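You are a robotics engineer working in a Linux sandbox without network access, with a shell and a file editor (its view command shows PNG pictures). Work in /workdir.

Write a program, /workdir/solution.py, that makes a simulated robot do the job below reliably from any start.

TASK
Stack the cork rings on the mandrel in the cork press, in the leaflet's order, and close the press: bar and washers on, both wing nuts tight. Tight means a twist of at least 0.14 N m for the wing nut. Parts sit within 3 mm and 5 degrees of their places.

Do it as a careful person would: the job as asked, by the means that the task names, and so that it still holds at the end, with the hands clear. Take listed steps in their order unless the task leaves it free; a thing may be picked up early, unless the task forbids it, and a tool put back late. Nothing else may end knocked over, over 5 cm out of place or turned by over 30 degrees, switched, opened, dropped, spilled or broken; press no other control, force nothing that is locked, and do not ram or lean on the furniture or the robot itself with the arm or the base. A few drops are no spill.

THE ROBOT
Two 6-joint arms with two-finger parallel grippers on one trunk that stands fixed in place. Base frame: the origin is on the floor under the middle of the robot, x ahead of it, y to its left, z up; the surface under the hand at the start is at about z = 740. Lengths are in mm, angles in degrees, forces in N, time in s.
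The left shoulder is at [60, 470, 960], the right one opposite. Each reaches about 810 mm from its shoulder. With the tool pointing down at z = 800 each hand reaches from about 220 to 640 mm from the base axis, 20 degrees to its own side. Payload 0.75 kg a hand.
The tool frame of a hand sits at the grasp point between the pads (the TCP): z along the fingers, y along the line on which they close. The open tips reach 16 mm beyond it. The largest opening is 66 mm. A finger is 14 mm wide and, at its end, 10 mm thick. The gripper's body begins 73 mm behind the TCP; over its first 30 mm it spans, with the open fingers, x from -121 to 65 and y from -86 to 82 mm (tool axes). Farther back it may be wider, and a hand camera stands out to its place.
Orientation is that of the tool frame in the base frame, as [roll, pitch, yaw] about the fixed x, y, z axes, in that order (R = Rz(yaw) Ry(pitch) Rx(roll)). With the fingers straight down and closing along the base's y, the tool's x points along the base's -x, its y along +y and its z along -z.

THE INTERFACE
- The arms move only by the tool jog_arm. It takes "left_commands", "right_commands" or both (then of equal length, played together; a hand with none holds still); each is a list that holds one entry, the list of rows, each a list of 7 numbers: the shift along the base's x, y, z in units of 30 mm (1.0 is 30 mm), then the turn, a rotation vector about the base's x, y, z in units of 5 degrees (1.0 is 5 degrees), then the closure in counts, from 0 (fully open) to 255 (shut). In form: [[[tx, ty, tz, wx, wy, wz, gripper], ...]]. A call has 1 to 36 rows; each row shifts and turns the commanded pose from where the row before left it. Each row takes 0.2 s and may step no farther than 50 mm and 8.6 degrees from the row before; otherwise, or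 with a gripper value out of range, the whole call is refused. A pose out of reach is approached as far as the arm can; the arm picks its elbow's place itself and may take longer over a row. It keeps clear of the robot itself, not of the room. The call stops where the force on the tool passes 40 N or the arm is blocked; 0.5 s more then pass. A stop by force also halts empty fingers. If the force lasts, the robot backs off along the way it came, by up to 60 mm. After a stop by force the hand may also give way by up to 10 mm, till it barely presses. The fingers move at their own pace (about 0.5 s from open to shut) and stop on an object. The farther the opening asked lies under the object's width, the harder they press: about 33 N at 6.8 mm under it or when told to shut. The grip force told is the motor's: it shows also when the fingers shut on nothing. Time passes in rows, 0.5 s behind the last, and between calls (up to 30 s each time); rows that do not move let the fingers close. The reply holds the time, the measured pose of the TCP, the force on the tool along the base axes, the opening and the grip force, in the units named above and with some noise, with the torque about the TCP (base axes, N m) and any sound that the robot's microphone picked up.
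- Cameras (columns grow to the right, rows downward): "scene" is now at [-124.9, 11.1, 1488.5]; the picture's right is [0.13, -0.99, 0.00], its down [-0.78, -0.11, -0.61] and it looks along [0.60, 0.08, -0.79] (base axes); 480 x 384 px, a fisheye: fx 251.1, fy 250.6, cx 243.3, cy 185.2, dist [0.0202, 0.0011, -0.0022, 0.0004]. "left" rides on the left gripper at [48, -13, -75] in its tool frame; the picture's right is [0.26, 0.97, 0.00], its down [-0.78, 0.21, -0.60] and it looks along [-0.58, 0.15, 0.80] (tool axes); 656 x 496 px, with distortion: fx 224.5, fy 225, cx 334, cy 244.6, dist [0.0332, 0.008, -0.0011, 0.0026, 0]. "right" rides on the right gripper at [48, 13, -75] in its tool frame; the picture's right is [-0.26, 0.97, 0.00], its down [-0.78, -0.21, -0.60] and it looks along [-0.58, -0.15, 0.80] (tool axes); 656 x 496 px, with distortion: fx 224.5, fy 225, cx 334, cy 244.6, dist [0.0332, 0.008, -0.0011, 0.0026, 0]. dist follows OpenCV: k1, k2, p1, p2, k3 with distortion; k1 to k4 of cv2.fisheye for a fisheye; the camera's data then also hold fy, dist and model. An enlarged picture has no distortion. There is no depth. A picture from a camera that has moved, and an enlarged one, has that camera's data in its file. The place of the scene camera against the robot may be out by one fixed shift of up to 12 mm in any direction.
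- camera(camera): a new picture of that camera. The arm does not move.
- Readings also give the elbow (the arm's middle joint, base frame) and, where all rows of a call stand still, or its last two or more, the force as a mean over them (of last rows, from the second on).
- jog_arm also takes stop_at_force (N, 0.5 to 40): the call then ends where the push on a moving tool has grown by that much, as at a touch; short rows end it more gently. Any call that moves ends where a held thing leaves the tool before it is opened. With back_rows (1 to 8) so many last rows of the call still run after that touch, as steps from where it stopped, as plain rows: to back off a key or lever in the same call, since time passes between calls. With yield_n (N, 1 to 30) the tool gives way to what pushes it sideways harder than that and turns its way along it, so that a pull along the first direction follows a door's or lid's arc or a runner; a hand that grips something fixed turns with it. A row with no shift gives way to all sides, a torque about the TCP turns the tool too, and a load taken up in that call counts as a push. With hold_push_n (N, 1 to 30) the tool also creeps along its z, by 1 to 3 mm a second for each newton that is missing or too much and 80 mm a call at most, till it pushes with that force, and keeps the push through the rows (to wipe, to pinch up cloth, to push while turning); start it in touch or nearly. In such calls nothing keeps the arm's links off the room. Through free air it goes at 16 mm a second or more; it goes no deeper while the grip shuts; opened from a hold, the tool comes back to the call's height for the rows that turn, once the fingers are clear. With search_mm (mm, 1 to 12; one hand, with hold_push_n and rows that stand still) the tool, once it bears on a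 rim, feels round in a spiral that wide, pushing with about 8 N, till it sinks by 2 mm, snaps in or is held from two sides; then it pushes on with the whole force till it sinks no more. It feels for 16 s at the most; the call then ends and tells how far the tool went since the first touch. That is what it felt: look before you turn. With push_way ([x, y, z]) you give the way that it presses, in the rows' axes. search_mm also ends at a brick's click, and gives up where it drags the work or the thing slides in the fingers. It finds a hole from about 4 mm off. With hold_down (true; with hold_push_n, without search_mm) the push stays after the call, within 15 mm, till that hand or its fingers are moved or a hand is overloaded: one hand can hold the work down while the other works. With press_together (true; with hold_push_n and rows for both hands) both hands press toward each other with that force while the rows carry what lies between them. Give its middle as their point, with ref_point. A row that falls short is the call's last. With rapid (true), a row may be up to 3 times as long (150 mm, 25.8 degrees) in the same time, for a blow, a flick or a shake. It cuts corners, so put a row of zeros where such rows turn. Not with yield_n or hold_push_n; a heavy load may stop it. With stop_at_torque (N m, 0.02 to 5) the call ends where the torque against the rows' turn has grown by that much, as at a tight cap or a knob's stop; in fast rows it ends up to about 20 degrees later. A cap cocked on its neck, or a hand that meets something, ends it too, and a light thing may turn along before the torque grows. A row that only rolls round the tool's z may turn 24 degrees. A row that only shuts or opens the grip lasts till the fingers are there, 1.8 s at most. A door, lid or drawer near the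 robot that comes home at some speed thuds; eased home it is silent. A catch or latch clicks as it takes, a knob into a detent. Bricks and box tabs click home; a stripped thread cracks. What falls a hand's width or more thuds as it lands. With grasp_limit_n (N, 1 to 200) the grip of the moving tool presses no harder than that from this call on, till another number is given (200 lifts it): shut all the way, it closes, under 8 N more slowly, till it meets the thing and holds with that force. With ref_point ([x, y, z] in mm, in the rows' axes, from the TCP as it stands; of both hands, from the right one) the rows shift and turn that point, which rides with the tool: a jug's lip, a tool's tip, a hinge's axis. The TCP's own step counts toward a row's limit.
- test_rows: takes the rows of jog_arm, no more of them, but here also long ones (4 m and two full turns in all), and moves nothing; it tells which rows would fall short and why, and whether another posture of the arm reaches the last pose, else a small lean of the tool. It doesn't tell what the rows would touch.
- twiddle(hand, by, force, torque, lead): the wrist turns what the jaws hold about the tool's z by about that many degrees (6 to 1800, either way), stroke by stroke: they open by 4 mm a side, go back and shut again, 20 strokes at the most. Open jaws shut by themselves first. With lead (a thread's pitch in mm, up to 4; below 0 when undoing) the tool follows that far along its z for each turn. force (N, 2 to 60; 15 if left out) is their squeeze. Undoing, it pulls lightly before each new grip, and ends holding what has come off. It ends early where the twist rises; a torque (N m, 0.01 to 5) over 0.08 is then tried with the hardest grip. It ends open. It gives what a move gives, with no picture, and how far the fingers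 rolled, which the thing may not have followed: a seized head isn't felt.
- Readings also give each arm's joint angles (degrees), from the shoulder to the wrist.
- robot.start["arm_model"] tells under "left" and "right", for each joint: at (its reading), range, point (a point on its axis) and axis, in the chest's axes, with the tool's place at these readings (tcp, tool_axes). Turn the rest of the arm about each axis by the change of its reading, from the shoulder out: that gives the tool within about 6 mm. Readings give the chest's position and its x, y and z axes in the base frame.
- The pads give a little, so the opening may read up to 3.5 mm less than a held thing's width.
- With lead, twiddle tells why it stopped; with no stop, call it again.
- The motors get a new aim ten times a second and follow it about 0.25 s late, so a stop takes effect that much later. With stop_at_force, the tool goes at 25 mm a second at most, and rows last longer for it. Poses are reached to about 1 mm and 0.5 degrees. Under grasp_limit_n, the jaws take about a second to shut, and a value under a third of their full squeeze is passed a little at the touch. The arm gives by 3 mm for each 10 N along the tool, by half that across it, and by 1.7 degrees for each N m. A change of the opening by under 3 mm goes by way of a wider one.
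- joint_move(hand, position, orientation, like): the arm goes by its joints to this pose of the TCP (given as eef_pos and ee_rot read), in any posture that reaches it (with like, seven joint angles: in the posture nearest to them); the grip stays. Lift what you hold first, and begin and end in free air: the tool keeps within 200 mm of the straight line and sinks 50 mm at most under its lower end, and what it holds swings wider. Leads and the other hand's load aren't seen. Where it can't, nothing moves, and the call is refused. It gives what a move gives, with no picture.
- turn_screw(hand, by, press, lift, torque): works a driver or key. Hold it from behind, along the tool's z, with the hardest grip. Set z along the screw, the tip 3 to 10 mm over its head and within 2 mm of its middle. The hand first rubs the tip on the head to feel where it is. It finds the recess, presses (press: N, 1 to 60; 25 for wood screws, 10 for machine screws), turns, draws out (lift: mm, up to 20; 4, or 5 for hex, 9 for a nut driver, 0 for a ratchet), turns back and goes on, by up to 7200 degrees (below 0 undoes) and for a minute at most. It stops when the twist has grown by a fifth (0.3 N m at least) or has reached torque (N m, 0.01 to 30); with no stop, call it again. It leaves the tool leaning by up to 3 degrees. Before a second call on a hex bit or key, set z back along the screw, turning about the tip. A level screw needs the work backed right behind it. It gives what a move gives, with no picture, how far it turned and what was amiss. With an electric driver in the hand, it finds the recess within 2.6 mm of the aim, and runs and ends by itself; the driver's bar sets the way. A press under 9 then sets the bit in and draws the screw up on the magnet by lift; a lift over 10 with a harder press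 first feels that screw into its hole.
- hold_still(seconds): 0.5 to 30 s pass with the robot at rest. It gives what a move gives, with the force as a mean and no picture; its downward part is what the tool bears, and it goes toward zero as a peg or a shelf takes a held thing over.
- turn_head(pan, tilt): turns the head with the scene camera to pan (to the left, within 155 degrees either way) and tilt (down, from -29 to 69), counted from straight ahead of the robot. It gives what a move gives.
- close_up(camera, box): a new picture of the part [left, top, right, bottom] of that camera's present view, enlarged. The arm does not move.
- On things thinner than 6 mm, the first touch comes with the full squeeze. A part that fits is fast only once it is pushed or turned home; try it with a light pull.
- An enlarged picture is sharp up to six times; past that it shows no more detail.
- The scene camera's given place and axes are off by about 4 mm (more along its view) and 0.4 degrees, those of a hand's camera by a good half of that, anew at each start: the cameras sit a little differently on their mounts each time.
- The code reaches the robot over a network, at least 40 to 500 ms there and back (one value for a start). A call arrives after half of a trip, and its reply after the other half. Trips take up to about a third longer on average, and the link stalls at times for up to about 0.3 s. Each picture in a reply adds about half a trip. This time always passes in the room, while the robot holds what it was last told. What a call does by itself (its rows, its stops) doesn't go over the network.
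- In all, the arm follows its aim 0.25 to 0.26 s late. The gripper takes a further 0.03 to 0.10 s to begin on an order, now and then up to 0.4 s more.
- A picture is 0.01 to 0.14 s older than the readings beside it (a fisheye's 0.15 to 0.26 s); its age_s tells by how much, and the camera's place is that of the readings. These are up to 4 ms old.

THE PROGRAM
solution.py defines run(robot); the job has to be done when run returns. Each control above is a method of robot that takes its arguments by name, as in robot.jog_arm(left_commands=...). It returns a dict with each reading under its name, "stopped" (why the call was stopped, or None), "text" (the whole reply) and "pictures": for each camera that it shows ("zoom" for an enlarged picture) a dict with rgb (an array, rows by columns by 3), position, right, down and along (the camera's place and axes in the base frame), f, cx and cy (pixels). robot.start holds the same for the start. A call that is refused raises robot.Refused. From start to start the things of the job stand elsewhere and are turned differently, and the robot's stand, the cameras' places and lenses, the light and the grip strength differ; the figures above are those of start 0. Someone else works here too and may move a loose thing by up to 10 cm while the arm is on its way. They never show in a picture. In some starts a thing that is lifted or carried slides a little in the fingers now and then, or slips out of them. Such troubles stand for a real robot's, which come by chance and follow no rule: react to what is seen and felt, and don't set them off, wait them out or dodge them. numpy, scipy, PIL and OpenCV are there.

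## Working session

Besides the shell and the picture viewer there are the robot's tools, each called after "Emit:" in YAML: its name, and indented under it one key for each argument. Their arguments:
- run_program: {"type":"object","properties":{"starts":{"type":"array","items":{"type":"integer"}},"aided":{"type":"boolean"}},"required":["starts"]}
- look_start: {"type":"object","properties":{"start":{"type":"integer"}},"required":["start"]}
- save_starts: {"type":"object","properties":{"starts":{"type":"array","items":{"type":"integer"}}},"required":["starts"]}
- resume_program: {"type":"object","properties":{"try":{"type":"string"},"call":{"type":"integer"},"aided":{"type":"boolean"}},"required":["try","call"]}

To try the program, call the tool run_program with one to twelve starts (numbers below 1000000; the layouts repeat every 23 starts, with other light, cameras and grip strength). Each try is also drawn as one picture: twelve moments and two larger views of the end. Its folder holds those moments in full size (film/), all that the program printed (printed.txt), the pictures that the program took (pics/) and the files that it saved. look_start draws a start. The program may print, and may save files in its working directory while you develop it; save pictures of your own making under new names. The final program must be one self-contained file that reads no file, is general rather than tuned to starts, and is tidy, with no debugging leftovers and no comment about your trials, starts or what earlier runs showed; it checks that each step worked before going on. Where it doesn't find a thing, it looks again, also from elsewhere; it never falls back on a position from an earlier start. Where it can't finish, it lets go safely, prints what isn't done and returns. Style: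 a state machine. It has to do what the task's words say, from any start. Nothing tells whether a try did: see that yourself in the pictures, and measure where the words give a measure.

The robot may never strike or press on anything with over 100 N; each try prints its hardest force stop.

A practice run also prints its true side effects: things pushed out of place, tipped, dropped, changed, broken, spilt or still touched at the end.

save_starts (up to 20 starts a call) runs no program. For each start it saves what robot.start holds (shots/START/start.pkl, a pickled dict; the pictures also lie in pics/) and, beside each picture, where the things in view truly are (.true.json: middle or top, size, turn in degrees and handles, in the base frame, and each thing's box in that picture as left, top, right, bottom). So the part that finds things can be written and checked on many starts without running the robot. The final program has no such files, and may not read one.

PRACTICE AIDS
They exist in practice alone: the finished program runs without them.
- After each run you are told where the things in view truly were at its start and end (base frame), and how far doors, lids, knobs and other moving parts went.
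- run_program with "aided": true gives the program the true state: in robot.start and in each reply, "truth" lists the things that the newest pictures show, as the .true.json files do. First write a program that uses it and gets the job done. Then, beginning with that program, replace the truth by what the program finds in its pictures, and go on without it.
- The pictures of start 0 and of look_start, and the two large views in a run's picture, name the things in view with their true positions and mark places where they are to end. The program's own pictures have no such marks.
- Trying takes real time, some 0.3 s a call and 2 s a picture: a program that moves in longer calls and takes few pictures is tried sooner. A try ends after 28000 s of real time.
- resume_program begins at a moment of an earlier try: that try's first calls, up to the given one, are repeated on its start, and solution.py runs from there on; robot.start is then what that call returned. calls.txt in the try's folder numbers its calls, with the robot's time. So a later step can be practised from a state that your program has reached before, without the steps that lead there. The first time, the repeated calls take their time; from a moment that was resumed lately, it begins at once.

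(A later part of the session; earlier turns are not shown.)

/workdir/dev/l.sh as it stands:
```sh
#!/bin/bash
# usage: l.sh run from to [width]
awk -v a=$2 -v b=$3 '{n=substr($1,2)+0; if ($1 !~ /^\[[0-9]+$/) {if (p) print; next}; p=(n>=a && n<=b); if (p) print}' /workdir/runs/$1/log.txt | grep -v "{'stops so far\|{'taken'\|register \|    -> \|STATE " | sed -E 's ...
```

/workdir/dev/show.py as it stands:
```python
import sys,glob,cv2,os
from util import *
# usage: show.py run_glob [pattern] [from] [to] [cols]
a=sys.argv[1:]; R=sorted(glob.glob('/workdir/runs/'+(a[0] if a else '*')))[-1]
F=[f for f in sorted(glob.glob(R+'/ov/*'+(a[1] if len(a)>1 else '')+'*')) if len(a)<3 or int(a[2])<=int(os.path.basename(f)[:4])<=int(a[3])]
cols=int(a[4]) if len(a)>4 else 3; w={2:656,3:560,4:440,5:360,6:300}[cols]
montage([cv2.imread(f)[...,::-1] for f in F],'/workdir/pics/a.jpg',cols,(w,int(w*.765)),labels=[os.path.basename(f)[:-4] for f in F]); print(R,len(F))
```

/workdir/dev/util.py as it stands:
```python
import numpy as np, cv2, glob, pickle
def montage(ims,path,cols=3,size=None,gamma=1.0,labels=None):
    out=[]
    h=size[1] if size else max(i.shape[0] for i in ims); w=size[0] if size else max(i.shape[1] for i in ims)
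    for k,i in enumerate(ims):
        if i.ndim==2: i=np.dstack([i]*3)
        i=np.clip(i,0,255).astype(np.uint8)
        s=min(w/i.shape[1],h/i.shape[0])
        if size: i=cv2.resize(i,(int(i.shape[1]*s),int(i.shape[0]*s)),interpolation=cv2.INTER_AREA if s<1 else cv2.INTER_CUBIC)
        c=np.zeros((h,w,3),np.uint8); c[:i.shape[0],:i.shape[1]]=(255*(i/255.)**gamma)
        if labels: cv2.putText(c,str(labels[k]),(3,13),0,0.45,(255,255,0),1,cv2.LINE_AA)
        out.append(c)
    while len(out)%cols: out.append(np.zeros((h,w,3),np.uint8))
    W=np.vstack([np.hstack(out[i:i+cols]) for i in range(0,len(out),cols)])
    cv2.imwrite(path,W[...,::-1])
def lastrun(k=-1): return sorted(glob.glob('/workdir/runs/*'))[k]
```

View /workdir/pics/a.jpg

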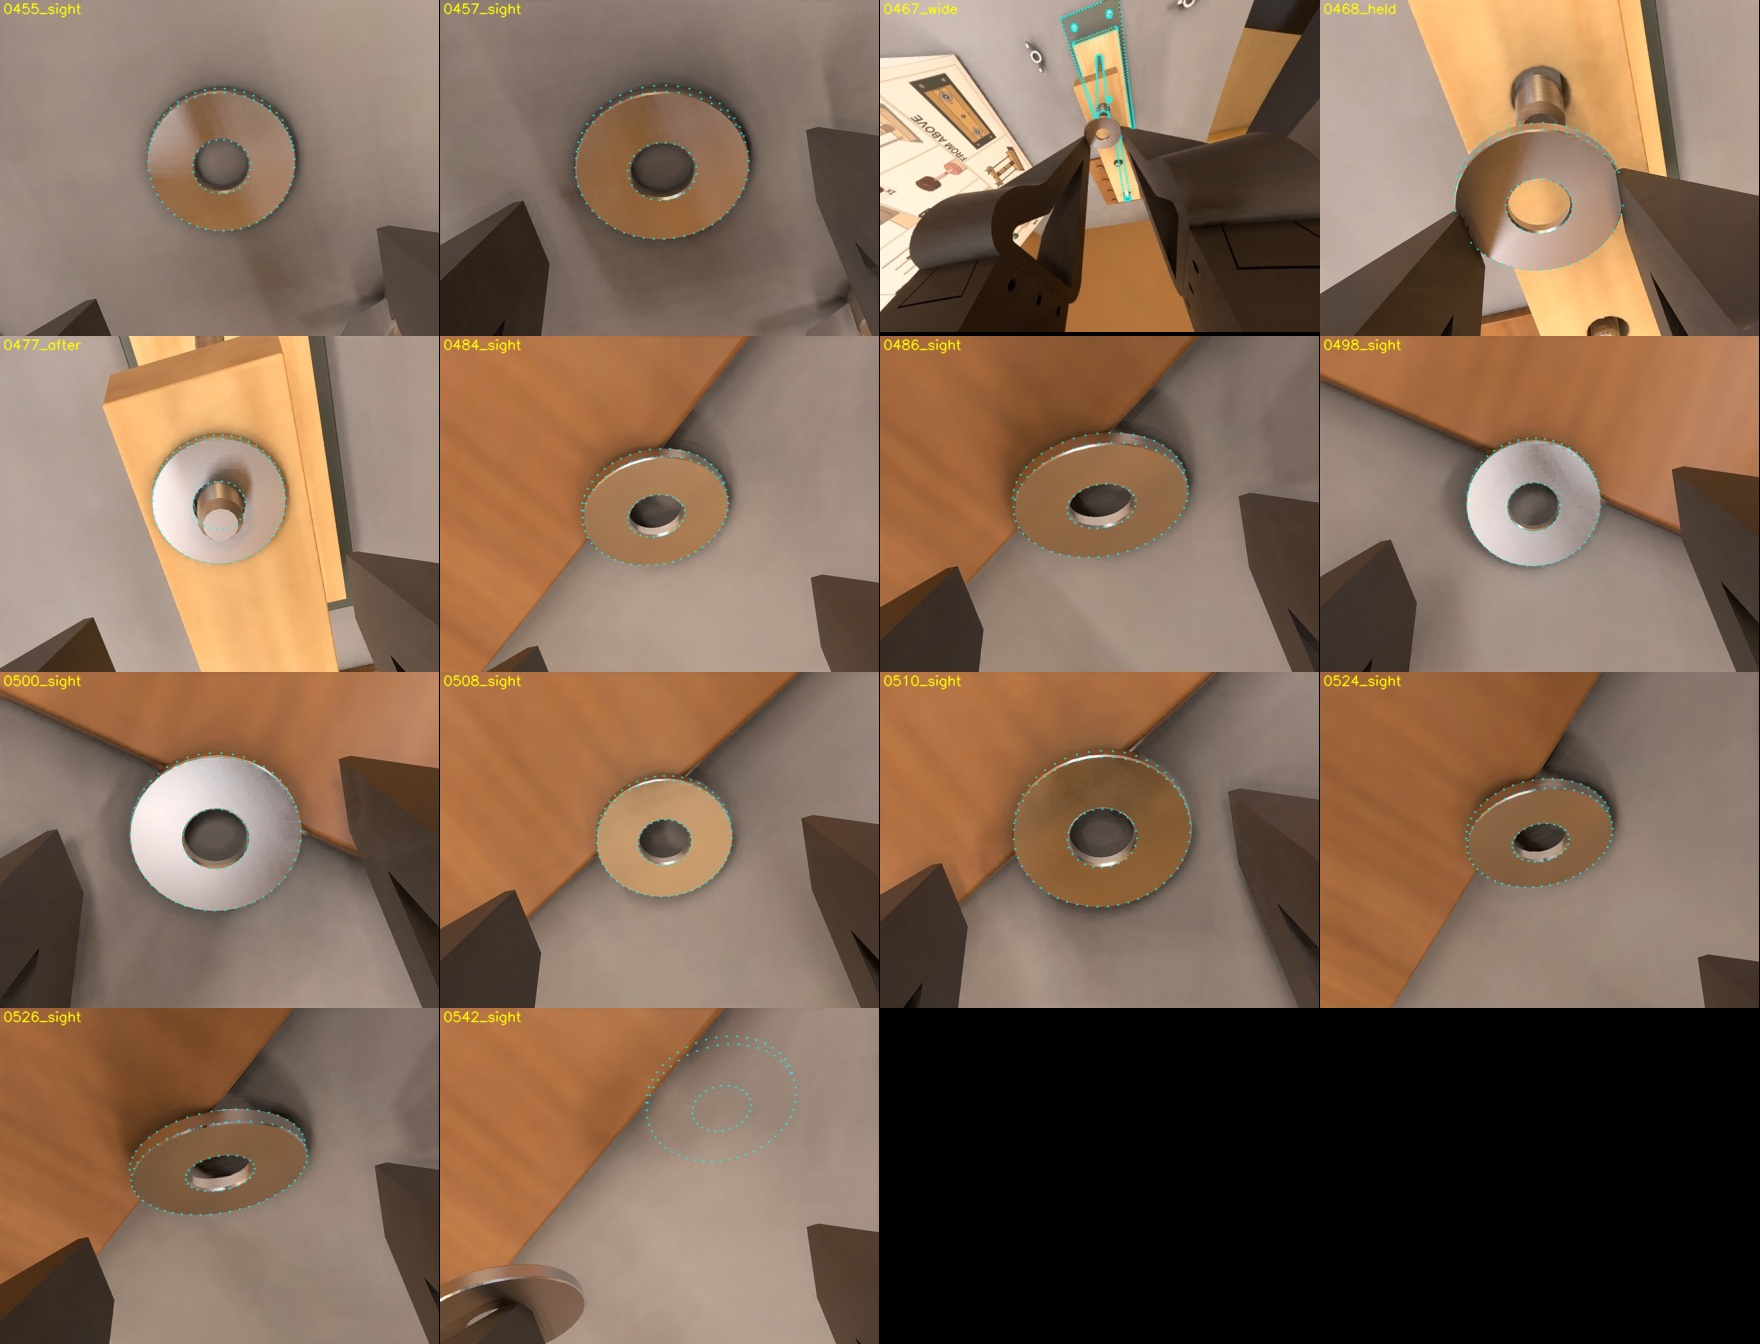

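```bash
cd /workdir; dev/l.sh 028_start10 0 900 | grep -v "sink\|near\|inspect\|mouth\|home\|^[0-9]* move \| twist" | cut -c1-150 | awk '!/sight|gripped|down/ || /washer|nut|bar/' | head -150
```

```text
13 loose [('mandrel', 492.0, -359.0, 836.0, 0, 0.85), ('bar', 494.0, -184.0, 756.0, 9, 0.84), ('burl', 565.0, 340.0, 746.0, 1, 0.78), ('burl', 323.0, 
45 MOVE right mandrel [492.23 -359.23 835.94] 0.41 43 0 6.3 20.3 0 to [421.42 -30.27 832.]
55 at part [0.36 0.48 0.46 -0.23 -0.18 -0.] -0.5
72 PLACED mandrel 1 0.58 [1.68 2.4 -0.24 -1.39 -0.35 -0.01]
72 MOVE right burl [323.28 -13.5 746.14] 0.27 43 0 31 45 0 to [421.42 -30.27 776.35]
80 at part [0.4 -0.59 -0.91 -0.06 0.22 0.05] 0.03
96 PLACED burl 2 0.77 [-2.11 0.15 0.63 0.01 -0.4 -0.]
96 MOVE left burl [607.65 255.04 746.37] 0.68 34 0 31 45 0 to [421.42 -30.27 789.05]
109 at part [-0.41 0.25 -0.61 -0.13 -0.21 0.13] -1.77
128 PLACED burl 3 0.86 [-2.38 -0.02 2.72 -0.07 -0.02 0.]
128 MOVE right red [299.24 65.09 743.07] 0.88 25 0 31 45 0 to [421.42 -30.27 798.58]
140 at part [0.47 0.73 0.6 0.12 0.02 0.11] -3.25
158 PLACED red 4 0.89 [-0.3 -0.21 2.63 -0.17 -0.12 -0.]
158 MOVE right plain [338.29 -98.53 746.35] 0.68 34 0 31 45 0 to [421.42 -30.27 808.1]
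168 at part [0.87 0.41 -0.24 -0.2 0.24 -0.19] 0.75
184 TROUBLE the plain didn't go on
198 PLACED plain 5 0.8 [-2.01 0.74 2.78 0.01 -0.16 -0.]
198 MOVE left plain [563.99 123.58 746.32] 1.37 25 0 31 45 0 to [421.42 -30.27 820.8]
210 at part [0.47 -0.83 -0.84 -0.11 0.12 0.55] -0.42
222 TROUBLE the plain didn't go on
235 ! jog_arm {'stopped': 'stopped in row 6 (left hand): FORCE
236 PLACED plain 6 0.85 [0.2 0.88 2.79 -0.03 -0.06 0.]
236 MOVE left plain [457.44 169.14 753.76] 1.42 25 0 31 45 0 to [421.42 -30.27 833.5]
247 at part [0.07 0.84 -0.97 -0.01 0.15 0.19] 0.69
264 ! jog_arm {'stopped': 'stopped in row 5 (left hand): FORCE
265 PLACED plain 7 0.85 [-0.92 1.51 3.04 -0.05 0.06 -0.]
265 MOVE left green [316.85 235.27 748.83] 23.54 25 0 31 45 0 to [421.42 -30.27 843.03]
277 at part [0.16 0.73 -0.34 -0.57 -0.54 0.1] -2.64
292 ! jog_arm {'stopped': 'stopped in row 6 (left hand): FORCE
293 PLACED green 8 0.89 [-0.21 0.74 3.41 -0.42 -0.26 -0.]
293 MOVE left plain [505.88 419.05 746.23] 1.2 25 0 31 45 0 to [421.42 -30.27 852.55]
294 TROUBLE the hand couldn't get there
295 MOVE left plain [505.88 419.05 746.23] 1.2 34 0 31 45 0 to [421.42 -30.27 852.55]
306 at part [0. 0.33 0.17 -0.06 0.23 0.1] -0.09
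320 TROUBLE the plain didn't go on
335 PLACED plain 9 0.78 [-0.37 2.12 2.26 -0.24 0.05 -0.01]
335 MOVE left plain [468.54 333.44 757.14] 14.91 25 0 31 45 0 to [421.42 -30.27 865.25]
345 at part [0.01 -0.43 0.46 0.12 0.36 -0.22] -0.89
362 ! jog_arm {'stopped': 'stopped in row 6 (left hand): FORCE
363 PLACED plain 10 0.8 [-1.35 2.84 1.43 0.02 -0.04 -0.]
363 MOVE left plain [282.29 306.16 746.41] 0.82 25 0 31 45 0 to [421.42 -30.27 877.95]
364 TROUBLE the hand couldn't get there
365 MOVE left plain [282.29 306.16 746.41] 0.82 34 0 31 45 0 to [421.42 -30.27 877.95]
381 at part [0.73 -2.44 2.2 -0.45 -0.24 0.02] 0.15
405 PLACED plain 11 0.83 [0.52 1.6 2.34 -0.18 -0.19 -0.]
405 MOVE left red [528.29 7.6 742.84] 0.6 34 0 31 45 0 to [421.42 -30.27 887.48]
418 at part [0.05 0.14 -0.97 -0.12 -0.85 0.81] 0.08
437 ! jog_arm {'stopped': 'stopped in row 6 (left hand): FORCE
438 PLACED red 12 0.89 [-1.31 3.07 1.14 -0.19 -0.1 -0.]
438 MOVE left burl [565.22 340.15 746.18] 1.0 25 0 31 45 0 to [421.42 -30.27 897.]
439 TROUBLE the hand couldn't get there
440 MOVE left burl [565.22 340.15 746.18] 1.0 34 0 31 45 0 to [421.42 -30.27 897.]
451 at part [-0.03 1.16 -0.01 0.34 0.22 0.21] -3.1
469 PLACED burl 13 0.78 [-0.88 2.8 1.14 0.09 -0.05 -0.]
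469 MOVE right bar [494.41 -183.98 756.38] 8.71 24 0 30 44 0 to [421.42 -30.27 910.35]
469 TROUBLE the hand couldn't get clear
470 MOVE right bar [494.41 -183.98 756.38] 8.71 12 0 30 44 0 to [421.42 -30.27 910.35]
477 sight bar 0.92 [0.29 0.2 -0.66 0.92 1.35 -0.77] [494.7 -183.77 755.72] 7.81
479 sight bar 0.88 [0.32 -0.22 0.31 -0.46 -0.6 0.04] [495.02 -183.99 756.03] 8.23
483 at part [-0.71 0.12 0.2 -0.12 0.39 -0.16] -1.63
496 PLACED bar 14 0.9 [-0.43 -0.45 -1.6 0.31 0.34 -0.13]
496 MOVE right washer [516.63 -435.03 741.34] 1.15 10 0 23.4 37.4 0 to [421.34 -88.27 918.35]
502 sight washer 0.69 [0.29 -0.17 0.88 0.45 0.22 0.01] [516.92 -435.2 742.23] 1.07
504 sight washer 0.76 [-0.98 -0.11 0.36 -1.03 1.08 -0.01] [515.94 -435.3 742.59] 0.51
508 at part [3.3 0.1 -1.73 0.05 -0.32 0.53] 6.11
522 PLACED washer 15 0.91 [-0.17 -0.3 -1.32 0.24 0.05 0.]
522 MOVE right washer [286.14 -151.18 741.35] 1.12 20 0 23.4 37.4 0 to [421.49 27.73 918.35]
528 sight washer 0.66 [0.26 -0.28 0.88 1.63 2.24 0.01] [286.4 -151.45 742.23] 1.68
530 sight washer 0.68 [0.32 -0.19 0.46 -0.29 -1.04 -0.01] [286.72 -151.64 742.69] 0.86
533 at part [3.54 2.37 -1.01 0.27 -0.61 0.31] 7.63
551 PLACED washer 16 0.7 [-0.4 0.03 -0.54 0.25 -0.14 -0.]
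551 MOVE right nut [442.8 -436.02 744.31] 0.47 0 0 14.6 28.6 0 to [421.34 -88.27 923.85]
557 sight nut 0.59 [0.39 -0.3 0.23 1.07 -0.68 0.22] [443.19 -436.32 744.54] 0.9
559 sight nut 0.65 [-0.36 -0.2 1.13 -0.52 0.7 -0.31] [442.83 -436.53 745.67] 0.09
560 at part [-0.2 0.4 -0.37 -0.07 -0.26 0.19] -1.01
576 pull -0.08 -13.45 [-0.22 -2.85 -1.3 0.2 1.03 0.03]
580 nut 0.51 [0.65 0.09 -1.07] 930.18 0.17 38.84
580 PLACED nut 17 0.51 [0.65 0.09 -1.07 -0.41 0.1 158.96]
580 MOVE right nut [274.64 -201.31 744.6] 1.47 20 0 14.6 28.6 0 to [421.49 27.73 923.85]
586 sight nut 0.71 [0.62 -0.27 1.33 -1.57 -0.47 -0.08] [275.25 -201.58 745.93] 0.23
588 sight nut 0.68 [0.26 0.04 -0.24 -0.08 -0.21 0.02] [275.51 -201.54 745.69] 0.31
589 at part [-0.29 0.63 0.05 0.12 0.01 0.06] -0.18
605 pull -0.37 -5.95 [-0.18 -2.65 -1.9 0.3 1.53 0.23]
609 nut 0.67 [-0.08 -0.1 1.6] 931.32 0.55 39.54
609 PLACED nut 18 0.67 [-0.08 -0.1 1.6 -0.65 -0.67 159.44]
615 nut 0.54 [0.37 0.34 0.13] 930.63 1.5 37.3
623 fork 20.0 [47.4 34.5 60.7 -2.4 81.5 10.7] [-1. -0.65 1.39]
627 nut 0.61 [-0.36 -0.49 -0.02] 930.62 0.46 -20.79
629 fork 19.6 [47.4 34.4 60.6 -2.3 81.4 68.1] [-0.41 0.61 2.86]
633 nut 0.61 [-0. 0.32 0.06] 930.68 0.81 -21.13
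635 fork 20.0 [47.4 34.3 60.8 -2.3 81.3 68.6] [-0.7 -0.02 2.66]
639 nut 0.6 [-0.19 -0.36 -0.24] 930.44 0.62 -23.68
650 fork 20.2 [47.4 34.1 61.3 -2.5 80.8 70.2] [-0.08 -0.28 2.14]
654 nut 0.61 [0.7 -0.43 -0.29] 930.15 0.72 -23.93
660 fork 20.2 [47.3 34.2 61.1 -2.4 81.1 70.3] [-0.6 -0.46 2.52]
664 nut 0.61 [0.11 0.02 -0.03] 930.12 0.8 -27.07
669 fork 19.6 [47.4 34.2 60.9 -2.1 81.3 74.] [-2.12 0.99 3.6]
673 nut 0.61 [-0.36 0.46 0.3] 930.42 0.52 -26.86
677 fork 19.5 [47.3 34.1 61.2 -2.3 80.7 74.2] [0.16 0.13 2.72]
681 nut 0.63 [0.1 0.04 0.05] 930.47 0.93 -27.2
689 fork 19.6 [47.3 34.3 60.7 -2.3 81. 73.9] [0.68 0.75 3.48]
693 nut 0.61 [-0.01 0.29 0.43] 930.89 1.0 -27.13
695 fork 19.8 [47.3 34.2 60.8 -2.4 81. 74.3] [0.7 -0.07 3.43]
699 nut 0.61 [-0.3 -0.13 -0.19] 930.7 0.85 -26.82
703 fork 20.2 [47.4 34.2 60.9 -2.4 81.3 74.] [-0.74 -0.43 3.02]
707 nut 0.59 [-0.01 -0.12 0.01] 930.71 0.94 -26.94
714 fork 19.9 [47.3 34.3 61. -2.3 81. 73.4] [0.11 -0.22 1.61]
718 nut 0.61 [0.19 -0.32 -0.9] 929.81 0.8 -27.08
722 fork 20.5 [47.3 34.2 61.2 -2.4 80.6 74.6] [0.67 0.36 2.43]
726 nut 0.61 [0.44 0.2 1.15] 930.96 0.98 -27.1
728 fork 20.0 [47.4 34.1 61. -2.5 81. 74.1] [-0.58 0.1 3.2]
732 nut 0.6 [-0.01 -0.25 -0.68] 930.28 0.84 -27.04
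734 fork 20.0 [47.3 34. 60.9 -2.3 80.8 74.3] [0.41 1.12 5.4]
738 nut 0.59 [0.19 -0.05 0.63] 930.91 0.84 -26.76
742 fork 19.9 [47.3 34.3 61.1 -2.5 81. 74.2] [-0.46 -0.61 0.86]
746 nut 0.64 [-0.59 0.59 -0.13] 930.78 0.92 -26.92
748 fork 20.3 [47.4 34.3 60.9 -2.5 80.9 74.3] [0.3 0.32 2.1]
752 nut 0.61 [-0.49 -0.28 -0.41] 930.37 0.71 -26.52
760 fork 20.0 [47.3 34.1 61.3 -2.4 80.6 73.3] [0.87 -0.12 2.25]
764 nut 0.61 [0.7 -0.25 -0.25] 930.12 0.68 -26.85
775 fork 20.1 [47.4 34.4 60.7 -2.4 81.1 73.8] [-0.14 1.15 2.88]
779 nut 0.6 [-0.06 0.32 0.38] 930.5 1.02 -27.0
788 fork 19.8 [47.3 34.3 60.7 -2.4 81.2 73.6] [0.38 -0.04 3.4]
792 nut 0.64 [0.11 -0.52 -0.46] 930.04 0.84 -27.18
794 fork 20.1 [47.2 34.2 61.1 -2.3 80.7 74.1] [0.82 0.26 2.72]
798 nut 0.63 [-0.06 0.34 0.57] 930.61 0.92 -26.94
803 fork 20.1 [47.4 34. 61.3 -2.2 80.9 74.] [-1.76 0.35 2.87]
807 nut 0.61 [-0.35 -0.1 -0.23] 930.38 0.63 -26.7
811 fork 20.2 [47.4 34.4 60.6 -2.4 81.4 73.9] [-0.26 0.59 3.1]
815 nut 0.6 [0.24 0.3 0.34] 930.72 0.94 -27.11
820 fork 20.1 [47.4 34.3 60.6 -2.5 81. 73.9] [0.84 1.17 3.77]
824 nut 0.61 [-0.26 0.11 -0.05] 930.67 1.0 -26.85
835 fork 19.2 [47.4 34.5 60.4 -2.5 81.6 73.3] [0.07 -0.05 2.92]
839 nut 0.59 [0.67 -0.49 0.41] 931.08 0.71 -26.62
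841 fork 19.4 [47.3 34.4 60.3 -2.5 81.6 73.9] [0.4 0.15 3.98]
845 nut 0.6 [-0.9 0.51 -1.15] 929.93 0.73 -26.72
852 fork 19.6 [47.4 34.5 60.2 -2.4 81.7 73.6] [0.35 0.53 4.72]
856 nut 0.61 [0.28 -0.17 0.61] 930.55 0.87 -26.79
858 fork 19.7 [47.4 34.5 60.5 -2.3 81.3 74.] [-0.04 1.13 2.57]
862 nut 0.59 [0.39 -0.22 -0.12] 930.43 1.09 -26.89
866 fork 19.5 [47.4 34.4 60.3 -2.6 81.5 74.2] [0.48 0.69 4.66]
870 nut 0.59 [-0.53 0.12 0.22] 930.65 0.61 -26.79
872 fork 19.7 [47.4 34.4 60.6 -2.5 81.4 74.3] [0.13 0.17 2.83]
876 nut 0.6 [0.71 -0.23 -0.46] 930.19 0.73 -26.84
883 fork 19.8 [47.3 34.7 60.3 -2.5 81.7 73.5] [0.08 -0.25 2.08]
887 nut 0.62 [-0.26 -0.14 0.15] 930.33 0.56 -26.77
889 fork 19.6 [47.3 34.6 60.5 -2.6 81.4 73.9] [0.84 -0.12 1.83]
893 nut 0.61 [-0.18 0.37 0.28] 930.62 0.93 -26.95
895 fork 19.6 [47.3 34.6 60.2 -2.7 81.7 74.4] [1.39 -0.64 3.12]
899 nut 0.62 [-0.23 0.05 -0.43] 930.18 0.8 -26.87
```

```bash
cd /workdir; grep -n "TURNED\|TROUBLE" runs/028_start10/log.txt | tail -22 | cut -c1-150; grep -c twist runs/028_start10/log.txt; grep twist runs/028_start10/log.txt | awk '$5>0.05' | head -60 | cut -c1-120; cat dev/x7.py
```

```text
172:[184 361s] TROUBLE the plain didn't go on
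215:[222 431s] TROUBLE the plain didn't go on
340:[294 556s] TROUBLE the hand couldn't get there
388:[320 617s] TROUBLE the plain didn't go on
475:[364 688s] TROUBLE the hand couldn't get there
607:[439 824s] TROUBLE the hand couldn't get there
666:[469 882s] TROUBLE the hand couldn't get clear
3349:[2318 3476s] TURNED [np.float64(2603.5), 0]
8438:[6294 8944s] TURNED [np.float64(2603.5), np.float64(2604.8000000000015)]
8500:[6334 8994s] TURNED [np.float64(2617.2), np.float64(2604.8000000000015)]
8546:[6363 9033s] TURNED [np.float64(2617.2), np.float64(2608.7000000000016)]
8602:[6397 9076s] TURNED [np.float64(2631.0), np.float64(2608.7000000000016)]
8651:[6429 9117s] TURNED [np.float64(2631.0), np.float64(2612.500000000002)]
1432
[2165 3280s]   twist 116.4 0.07 -0.02 20.4 [0.36 1.49 5.08]
[2182 3303s]   twist 108.1 0.06 -0.01 20.2 [-1.46 -1.05  4.89]
[2184 3305s]   twist 116.0 0.07 -0.0 20.2 [-0.52 -0.85  5.44]
[2194 3319s]   twist 83.9 0.06 -0.04 20.2 [-1.25 -0.14  0.94]
[2195 3320s]   twist 85.7 0.07 -0.02 20.2 [-0.95  0.17  1.48]
[2196 3320s]   twist 87.8 0.06 -0.0 20.2 [-0.66  0.48  2.02]
[2232 3367s]   twist 111.8 0.06 -0.03 20.3 [-1.75 -0.4   0.76]
[2233 3368s]   twist 113.8 0.06 -0.04 20.3 [-2.01 -0.68  0.74]
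[2242 3381s]   twist 98.7 0.06 -0.01 20.2 [-1.24 -0.17  1.61]
[2254 3397s]   twist 91.2 0.06 -0.01 20.3 [-0.34  0.49  1.53]
[2257 3400s]   twist 105.2 0.06 0.02 20.3 [-0.84  0.49  2.03]
[2258 3401s]   twist 107.0 0.07 -0.01 20.3 [-1.06  0.25  2.54]
[2259 3402s]   twist 109.2 0.06 -0.02 20.3 [-1.07  0.25  2.54]
[2260 3402s]   twist 111.1 0.07 -0.03 20.3 [-0.55  0.8   2.58]
[2272 3419s]   twist 115.1 0.06 -0.03 20.3 [-0.93 -0.26  0.94]
[2283 3434s]   twist 86.8 0.06 0.02 20.2 [-1.87 -1.66  2.88]
[2285 3436s]   twist 94.8 0.06 -0.01 20.2 [-1.09 -1.37  2.92]
[2290 3441s]   twist 112.7 0.07 -0.01 20.2 [-2.52 -1.02  3.4 ]
[2305 3462s]   twist 84.3 0.07 -0.03 20.4 [0.74 1.5  4.63]
[2306 3462s]   twist 86.4 0.06 0.01 20.4 [1.28 0.99 4.64]
[2307 3463s]   twist 88.4 0.06 -0.04 20.4 [-0.17  0.8   4.57]
[2308 3464s]   twist 90.4 0.06 0.01 20.4 [0.6  1.62 4.64]
def seen(job, arm, pose, tag):
    view = arm.look([pose[:3, 3]], 30)
    g = [pose @ frame(axes=rot_z(a)) for a in range(0, 180, 10)]
    found = best_match(view, 'nut', g, 5, [2, 2, 2, 3, 3, 8], (), 6)[1]
    log(tag, 'nut', found.score, found.place - job.press.place, 'tilt', found.tilt, 'yaw', wrap(heading(found.pose[:3, 0]), 180))
    shot(view, [found], tag); return found
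def run(robot):
    job = load(robot, '022_start1/ck/0075*'); robot = job.robot; arm = job.arms['right']
    try:
        arm.grip(48)
        nut = seen(job, arm, job.press.pose @ frame([0, -58, 190.5]), 'start')
        q = arm.q; arm.anchor(); log('anchor', arm.q - q)
        for tilt, strokes in ((8, 4), (22, 6)):
            axes = pointing(heading(nut.place - shoulder(arm.side)), tilt)
            a = wrap(heading(axes.T @ nut.pose[:3, 0]) + 75, 180) - 75
            pose = frame(nut.place + 2.5 * UP, axes @ rot_z(a)) @ frame(-TIP * UP)
            log('stance', arm.calibration.joints(pose))
            if tilt > 8: arm.glide(backed(arm.pose, 20))
            arm.swing_to(arm.calibration.joints(backed(pose, 20)))
            log('settle', arm.settle(pose, [0, 0, TIP], 0.8, 1.2))
            for k in range(strokes):
                arm.grip(20)
                ok = arm.roll(115 - arm.q[5], stop_at_torque=0.15)
                log('stroke', ok, arm.q, 'tip', apply(arm.pose, [0, 0, TIP]) - nut.place, 'F', arm.force, 'Tz', arm.torque @ arm.pose[:3, 2], arm.opening, 'lag', wrap(solve(arm.side, arm.aim) - arm.q)[5])
                if k == 1: seen(job, arm, nut.pose, 'fork')
                arm.grip(46)
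                ok = arm.roll(-85 - arm.q[5], stop_at_torque=0.15)
                log('back', ok, arm.q, 'tip', apply(arm.pose, [0, 0, TIP]) - nut.place, 'F', arm.force, 'Tz', arm.torque @ arm.pose[:3, 2], 'lag', wrap(solve(arm.side, arm.aim) - arm.q)[5])
                nut = seen(job, arm, nut.pose, 'stroke')
        save(job, 'turned')
    except Exception: log(traceback.format_exc())
```

```bash
cd /workdir; dev/l.sh 028_start2 45 330 | grep -v "^[0-9]* move " | cut -c1-140 | head -150
```

```text
45 MOVE right mandrel [539.52 -302. 835.95] 0.12 43 0 6.3 20.3 0 to [477.05 24.18 832.]
49 sight mandrel 0.76 [-0.63 0.34 0.98 -0.14 0.04 -0.] [538.89 -301.66 836.93] 0.15
51 sight mandrel 0.7 [-0.3 -0.31 -0.15 0.02 0.05 -0.] [538.6 -301.97 836.78] 0.12
52 at part [0.32 0.33 0.71 -0.03 -0.07 0.19] 0.15
53 gripped 4.8 29.4
58 inspect 0.82 [0.83 -0.42 0.65 -0.48 -0.3 -0.] 4.8
58 mouth 0.25 48 [0.32 -0.05 0.12]
59 near [0.34 1.93 7.58] -1.23
60 sink 3.0 -> [1.48 1.13 4.1] miss [0.92 0.11] -0.73 0
61 sink 3.0 -> [0.27 0.74 3.32] miss [-0.18 -0.09] -0.06 0
62 sink -4.0 -> [0.81 -0.7 -0.97] miss [0.94 -0.45] 1.6 0
63 sink -4.97 -> [1.3 -0.69 -2.49] miss [1.64 -0.07] 4.3 0.96
64 sink -8.49 -> [1.01 -0.61 -9.62] miss [2.32 1.79] 1.84 0
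65 down 0 [0.71 -0.41 -0.64] 4.33
69 PLACED mandrel 1 0.59 [2.06 -0.35 -2.95 -0.32 -1.28 0.]
69 MOVE left burl [479.75 413.47 753.54] 1.52 43 0 31 45 0 to [477.05 24.18 776.35]
77 sight burl 0.81 [-0.47 1.78 2.34 -1.04 1.22 -0.] [479.28 415.25 755.88] 0.13
79 sight burl 0.8 [-0.51 0.27 -0.95 0.02 0.04 -0.] [478.77 415.52 754.93] 0.11
80 at part [-0.32 -0.08 -0.01 0.23 -0.07 0.22] 0.21
81 gripped 30.7 29.1
87 inspect 0.76 [-0.86 -0.07 -0.01 -0.04 -0.09 0.04] 30.7
87 mouth 0.81 56 [1.61 0.48 0.02]
88 near [0.45 0.8 5.27] 3.04
89 sink 3.0 -> [-0.3 -1.3 1.81] miss [-0.33 -1.24] 2.67 0
90 sink -4.0 -> [1.27 0.51 1.59] miss [1.23 0.56] 6.09 5.36
91 sink -4.0 -> [0.64 -0.8 -0.73] miss [0.65 -0.82] 5.92 6.31
92 sink -4.73 -> [1.55 0.44 -1.62] miss [1.59 0.39] 6.81 8.55
93 sink -7.62 -> [1.83 -2.14 -2.83] miss [1.88 -2.24] 8.92 12.12
94 inspect 0.35 [-1. 0.41 -1.36 -0.05 37.72 0.05] 29.5
94 TROUBLE the burl didn't go on
99 inspect 0.7 [-0.15 -0.44 0.82 0.1 -0.77 -0.59] 29.5
99 mouth 0.53 37 [-6.65 -0.37 0.03]
100 near [1.6 1.28 7.06] 2.22
101 sink 3.0 -> [-1.79 -0.16 1.61] miss [-1.82 -0.09] 2.37 0
102 sink -4.0 -> [-1.26 -2.07 -0.37] miss [-1.25 -2.09] 5.6 1.66
103 sink -4.37 -> [-0.42 0.25 -0.08] miss [-0.42 0.24] 5.92 6.24
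104 sink -4.08 -> [0.05 -0.35 0.29] miss [0.05 -0.34] 7.92 10.97
105 sink -4.0 -> [0.15 0.66 -0.08] miss [0.15 0.66] 8.38 14.53
106 inspect 0.67 [-0.24 0.05 0.51 0.01 0.03 -0.03] 29.5
106 TROUBLE the burl didn't go on
110 inspect 0.7 [0.17 -0.04 -0.41 -0. -0.06 0.02] 29.5
110 mouth 0.3 29 [-29.53 -3.04 0.02]
111 near [-0.04 0.28 4.37] 0.65
112 sink -4.0 -> [-0.09 -0.41 -1.84] miss [-0.06 -0.49] 1.75 0
113 sink -7.84 -> [1.73 -0.02 -2.41] miss [1.78 -0.12] 2.5 4.85
114 sink -8.41 -> [-1.06 -0.14 -10.89] miss [-0.86 -0.58] 2.47 0
115 down 46.15 [-12.68 -10.76 48.48] 4.88
116 home [-10.18 -12.08 49.41] 3.27
117 home [-9.28 -11.27 48.55] 4.73
118 home [-8.99 -11.6 48.73] 5.25
122 PLACED burl 2 0.19 [1.94 6.75 2.15 -0.38 -0.51 0.]
122 TROUBLE the burl isn't in its place
137 found [('bar', 421.0, -234.0, 761.0, 21, 0.86), ('plain', 341.0, 59.0, 746.0, 2, 0.74), ('plain', 579.0, 74.0, 747.0, 2, 0.72), ('plain'
142 swept [477.05 24.18 744.] []
149 swept [532.08 -25.78 744.] []
153 swept [570.04 -319.12 744.] [('burl', 529.0, -320.0, 763.0, 85, 0.45)]
153 MOVE left burl [465.35 489.92 746.36] 1.11 34 0 31 45 0 to [477.05 24.18 776.35]
160 sight burl 0.78 [-0.11 -1.25 1.14 -0.55 0.87 -0.] [465.25 488.67 747.5] 0.07
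162 sight burl 0.73 [-0.81 0.24 -0.76 -0.06 0.12 0.] [464.43 488.91 746.74] 0.06
163 at part [-0.78 0.03 -0.46 -0.25 0.04 0.13] -0.19
164 gripped 30.4 28.8
171 inspect 0.72 [0.12 -0.12 -0.02 -0.11 -0.2 0.08] 30.4
171 mouth 0.9 56 [4.74 6.43 -0.]
172 near [-0.83 0.93 3.57] 2.89
173 sink 3.0 -> [-0.87 0.98 2.52] miss [-0.93 1.08] -0.02 0
174 sink 3.0 -> [-0.87 0.98 2.52] miss [-0.93 1.08] -0.19 0
175 sink 3.0 -> [-0.9 1.04 1.47] miss [-0.94 1.09] -0.05 0
176 sink -4.0 -> [-0.25 -0.27 0.8] miss [-0.27 -0.24] 3.35 4.12
177 sink -4.0 -> [-0.25 -0.12 -0.76] miss [-0.23 -0.15] 4.32 5.81
178 sink -4.76 -> [-2.63 0.21 -11.98] miss [-2.34 -0.25] -0.52 0
179 down 69.23 [0.02 -0.63 71.82] 3.11
183 PLACED burl 2 0.22 [-2.1 0.03 3.06 -2.34 0.07 0.01]
183 TROUBLE the burl isn't in its place
198 found [('bar', 421.0, -234.0, 761.0, 21, 0.84), ('plain', 340.0, 59.0, 747.0, 2, 0.74), ('plain', 357.0, 142.0, 747.0, 1, 0.72), ('red',
203 swept [477.05 24.18 744.] [('burl', 520.0, 11.0, 754.0, 19, 0.52)]
203 MOVE left burl [450.62 186.85 753.64] 1.42 25 0 31 45 0 to [477.05 24.18 776.35]
207 sight burl 0.56 [0. 1.23 2.89 1.12 0.51 0.03] [450.62 188.08 756.53] 2.01
209 sight burl 0.74 [-0.05 -0.22 -0.54 -2.07 0.67 -0.] [450.57 187.86 755.99] 0.18
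210 at part [-0.16 0.39 0.52 0.19 -0.34 -0.05] 2.99
211 gripped 30.6 29.0
217 inspect 0.73 [-0.25 -0.09 -1.19 -0.44 -0.05 0.21] 30.6
217 mouth 0.94 44 [3.8 4.69 0.]
218 near [-0.49 -0.67 4.24] 0.84
219 sink -4.0 -> [2.51 1.35 1.7] miss [2.47 1.41] 11.6 3.16
220 inspect 0.72 [0.09 -0.04 -0.48 0.45 4.24 -0.22] 30.6
220 TROUBLE the burl didn't go on
224 inspect 0.74 [-0.08 -0. 0.13 0.03 0.08 -0.01] 30.6
224 mouth 0.79 56 [4.25 4.16 -0.02]
225 near [0.41 -0.35 10.02] 0.77
226 sink 3.0 -> [-0.1 -0.37 8.56] miss [-0.31 -0.07] 2.42 0
227 sink 3.0 -> [0.52 -0.9 0.3] miss [0.51 -0.89] 0.77 0
228 sink -4.0 -> [-0.32 1.09 -3.75] miss [-0.23 0.96] 2.12 0
229 sink -9.75 -> [-0.09 -2.5 -7.02] miss [0.09 -2.74] 3.05 0
230 down 80.77 [-1.58 1.91 76.06] 2.84
231 home [-0.05 0.61 76.64] 2.18
235 PLACED burl 2 0.31 [-1.52 0.5 4.64 -4.42 -0.2 -0.03]
235 MOVE right burl [528.69 -319.68 763.19] 85.26 49 0 31 45 0 to [477.05 24.18 789.05]
244 sight burl 0.28 [10.54 14.93 1.75 -3.57 57.6 -39.97] [539.24 -304.75 764.93] 37.1
244 TROUBLE the burl isn't where it was seen
259 found [('bar', 421.0, -234.0, 761.0, 21, 0.85), ('plain', 341.0, 59.0, 746.0, 2, 0.74), ('plain', 358.0, 142.0, 747.0, 2, 0.72), ('plain
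259 TROUBLE there is no way to take the burl
270 found [('bar', 421.0, -234.0, 761.0, 21, 0.86), ('plain', 578.0, 74.0, 747.0, 2, 0.74), ('plain', 341.0, 59.0, 746.0, 1, 0.73), ('plain'
270 TROUBLE there is no way to take the burl
281 found [('bar', 421.0, -234.0, 761.0, 21, 0.86), ('plain', 578.0, 74.0, 747.0, 2, 0.74), ('plain', 341.0, 59.0, 746.0, 1, 0.73), ('plain'
281 TROUBLE there is no way to take the burl
292 found [('bar', 422.0, -234.0, 761.0, 21, 0.84), ('plain', 341.0, 59.0, 746.0, 1, 0.74), ('plain', 358.0, 142.0, 746.0, 2, 0.73), ('plain
292 TROUBLE there is no way to take the burl
303 found [('bar', 421.0, -234.0, 761.0, 21, 0.85), ('plain', 341.0, 59.0, 746.0, 2, 0.74), ('plain', 358.0, 142.0, 746.0, 2, 0.72), ('red',
303 TROUBLE there is no way to take the burl
314 found [('bar', 421.0, -234.0, 761.0, 21, 0.86), ('plain', 578.0, 74.0, 747.0, 2, 0.74), ('plain', 358.0, 142.0, 746.0, 1, 0.73), ('plain
314 TROUBLE there is no way to take the burl
325 found [('bar', 421.0, -234.0, 761.0, 21, 0.86), ('plain', 579.0, 74.0, 746.0, 2, 0.74), ('plain', 358.0, 142.0, 746.0, 2, 0.74), ('plain
325 TROUBLE there is no way to take the burl
```

```bash
cd /workdir/dev; python3 show.py 028_start2 '' 60 260 5
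```

```text
/workdir/runs/028_start2 27
```

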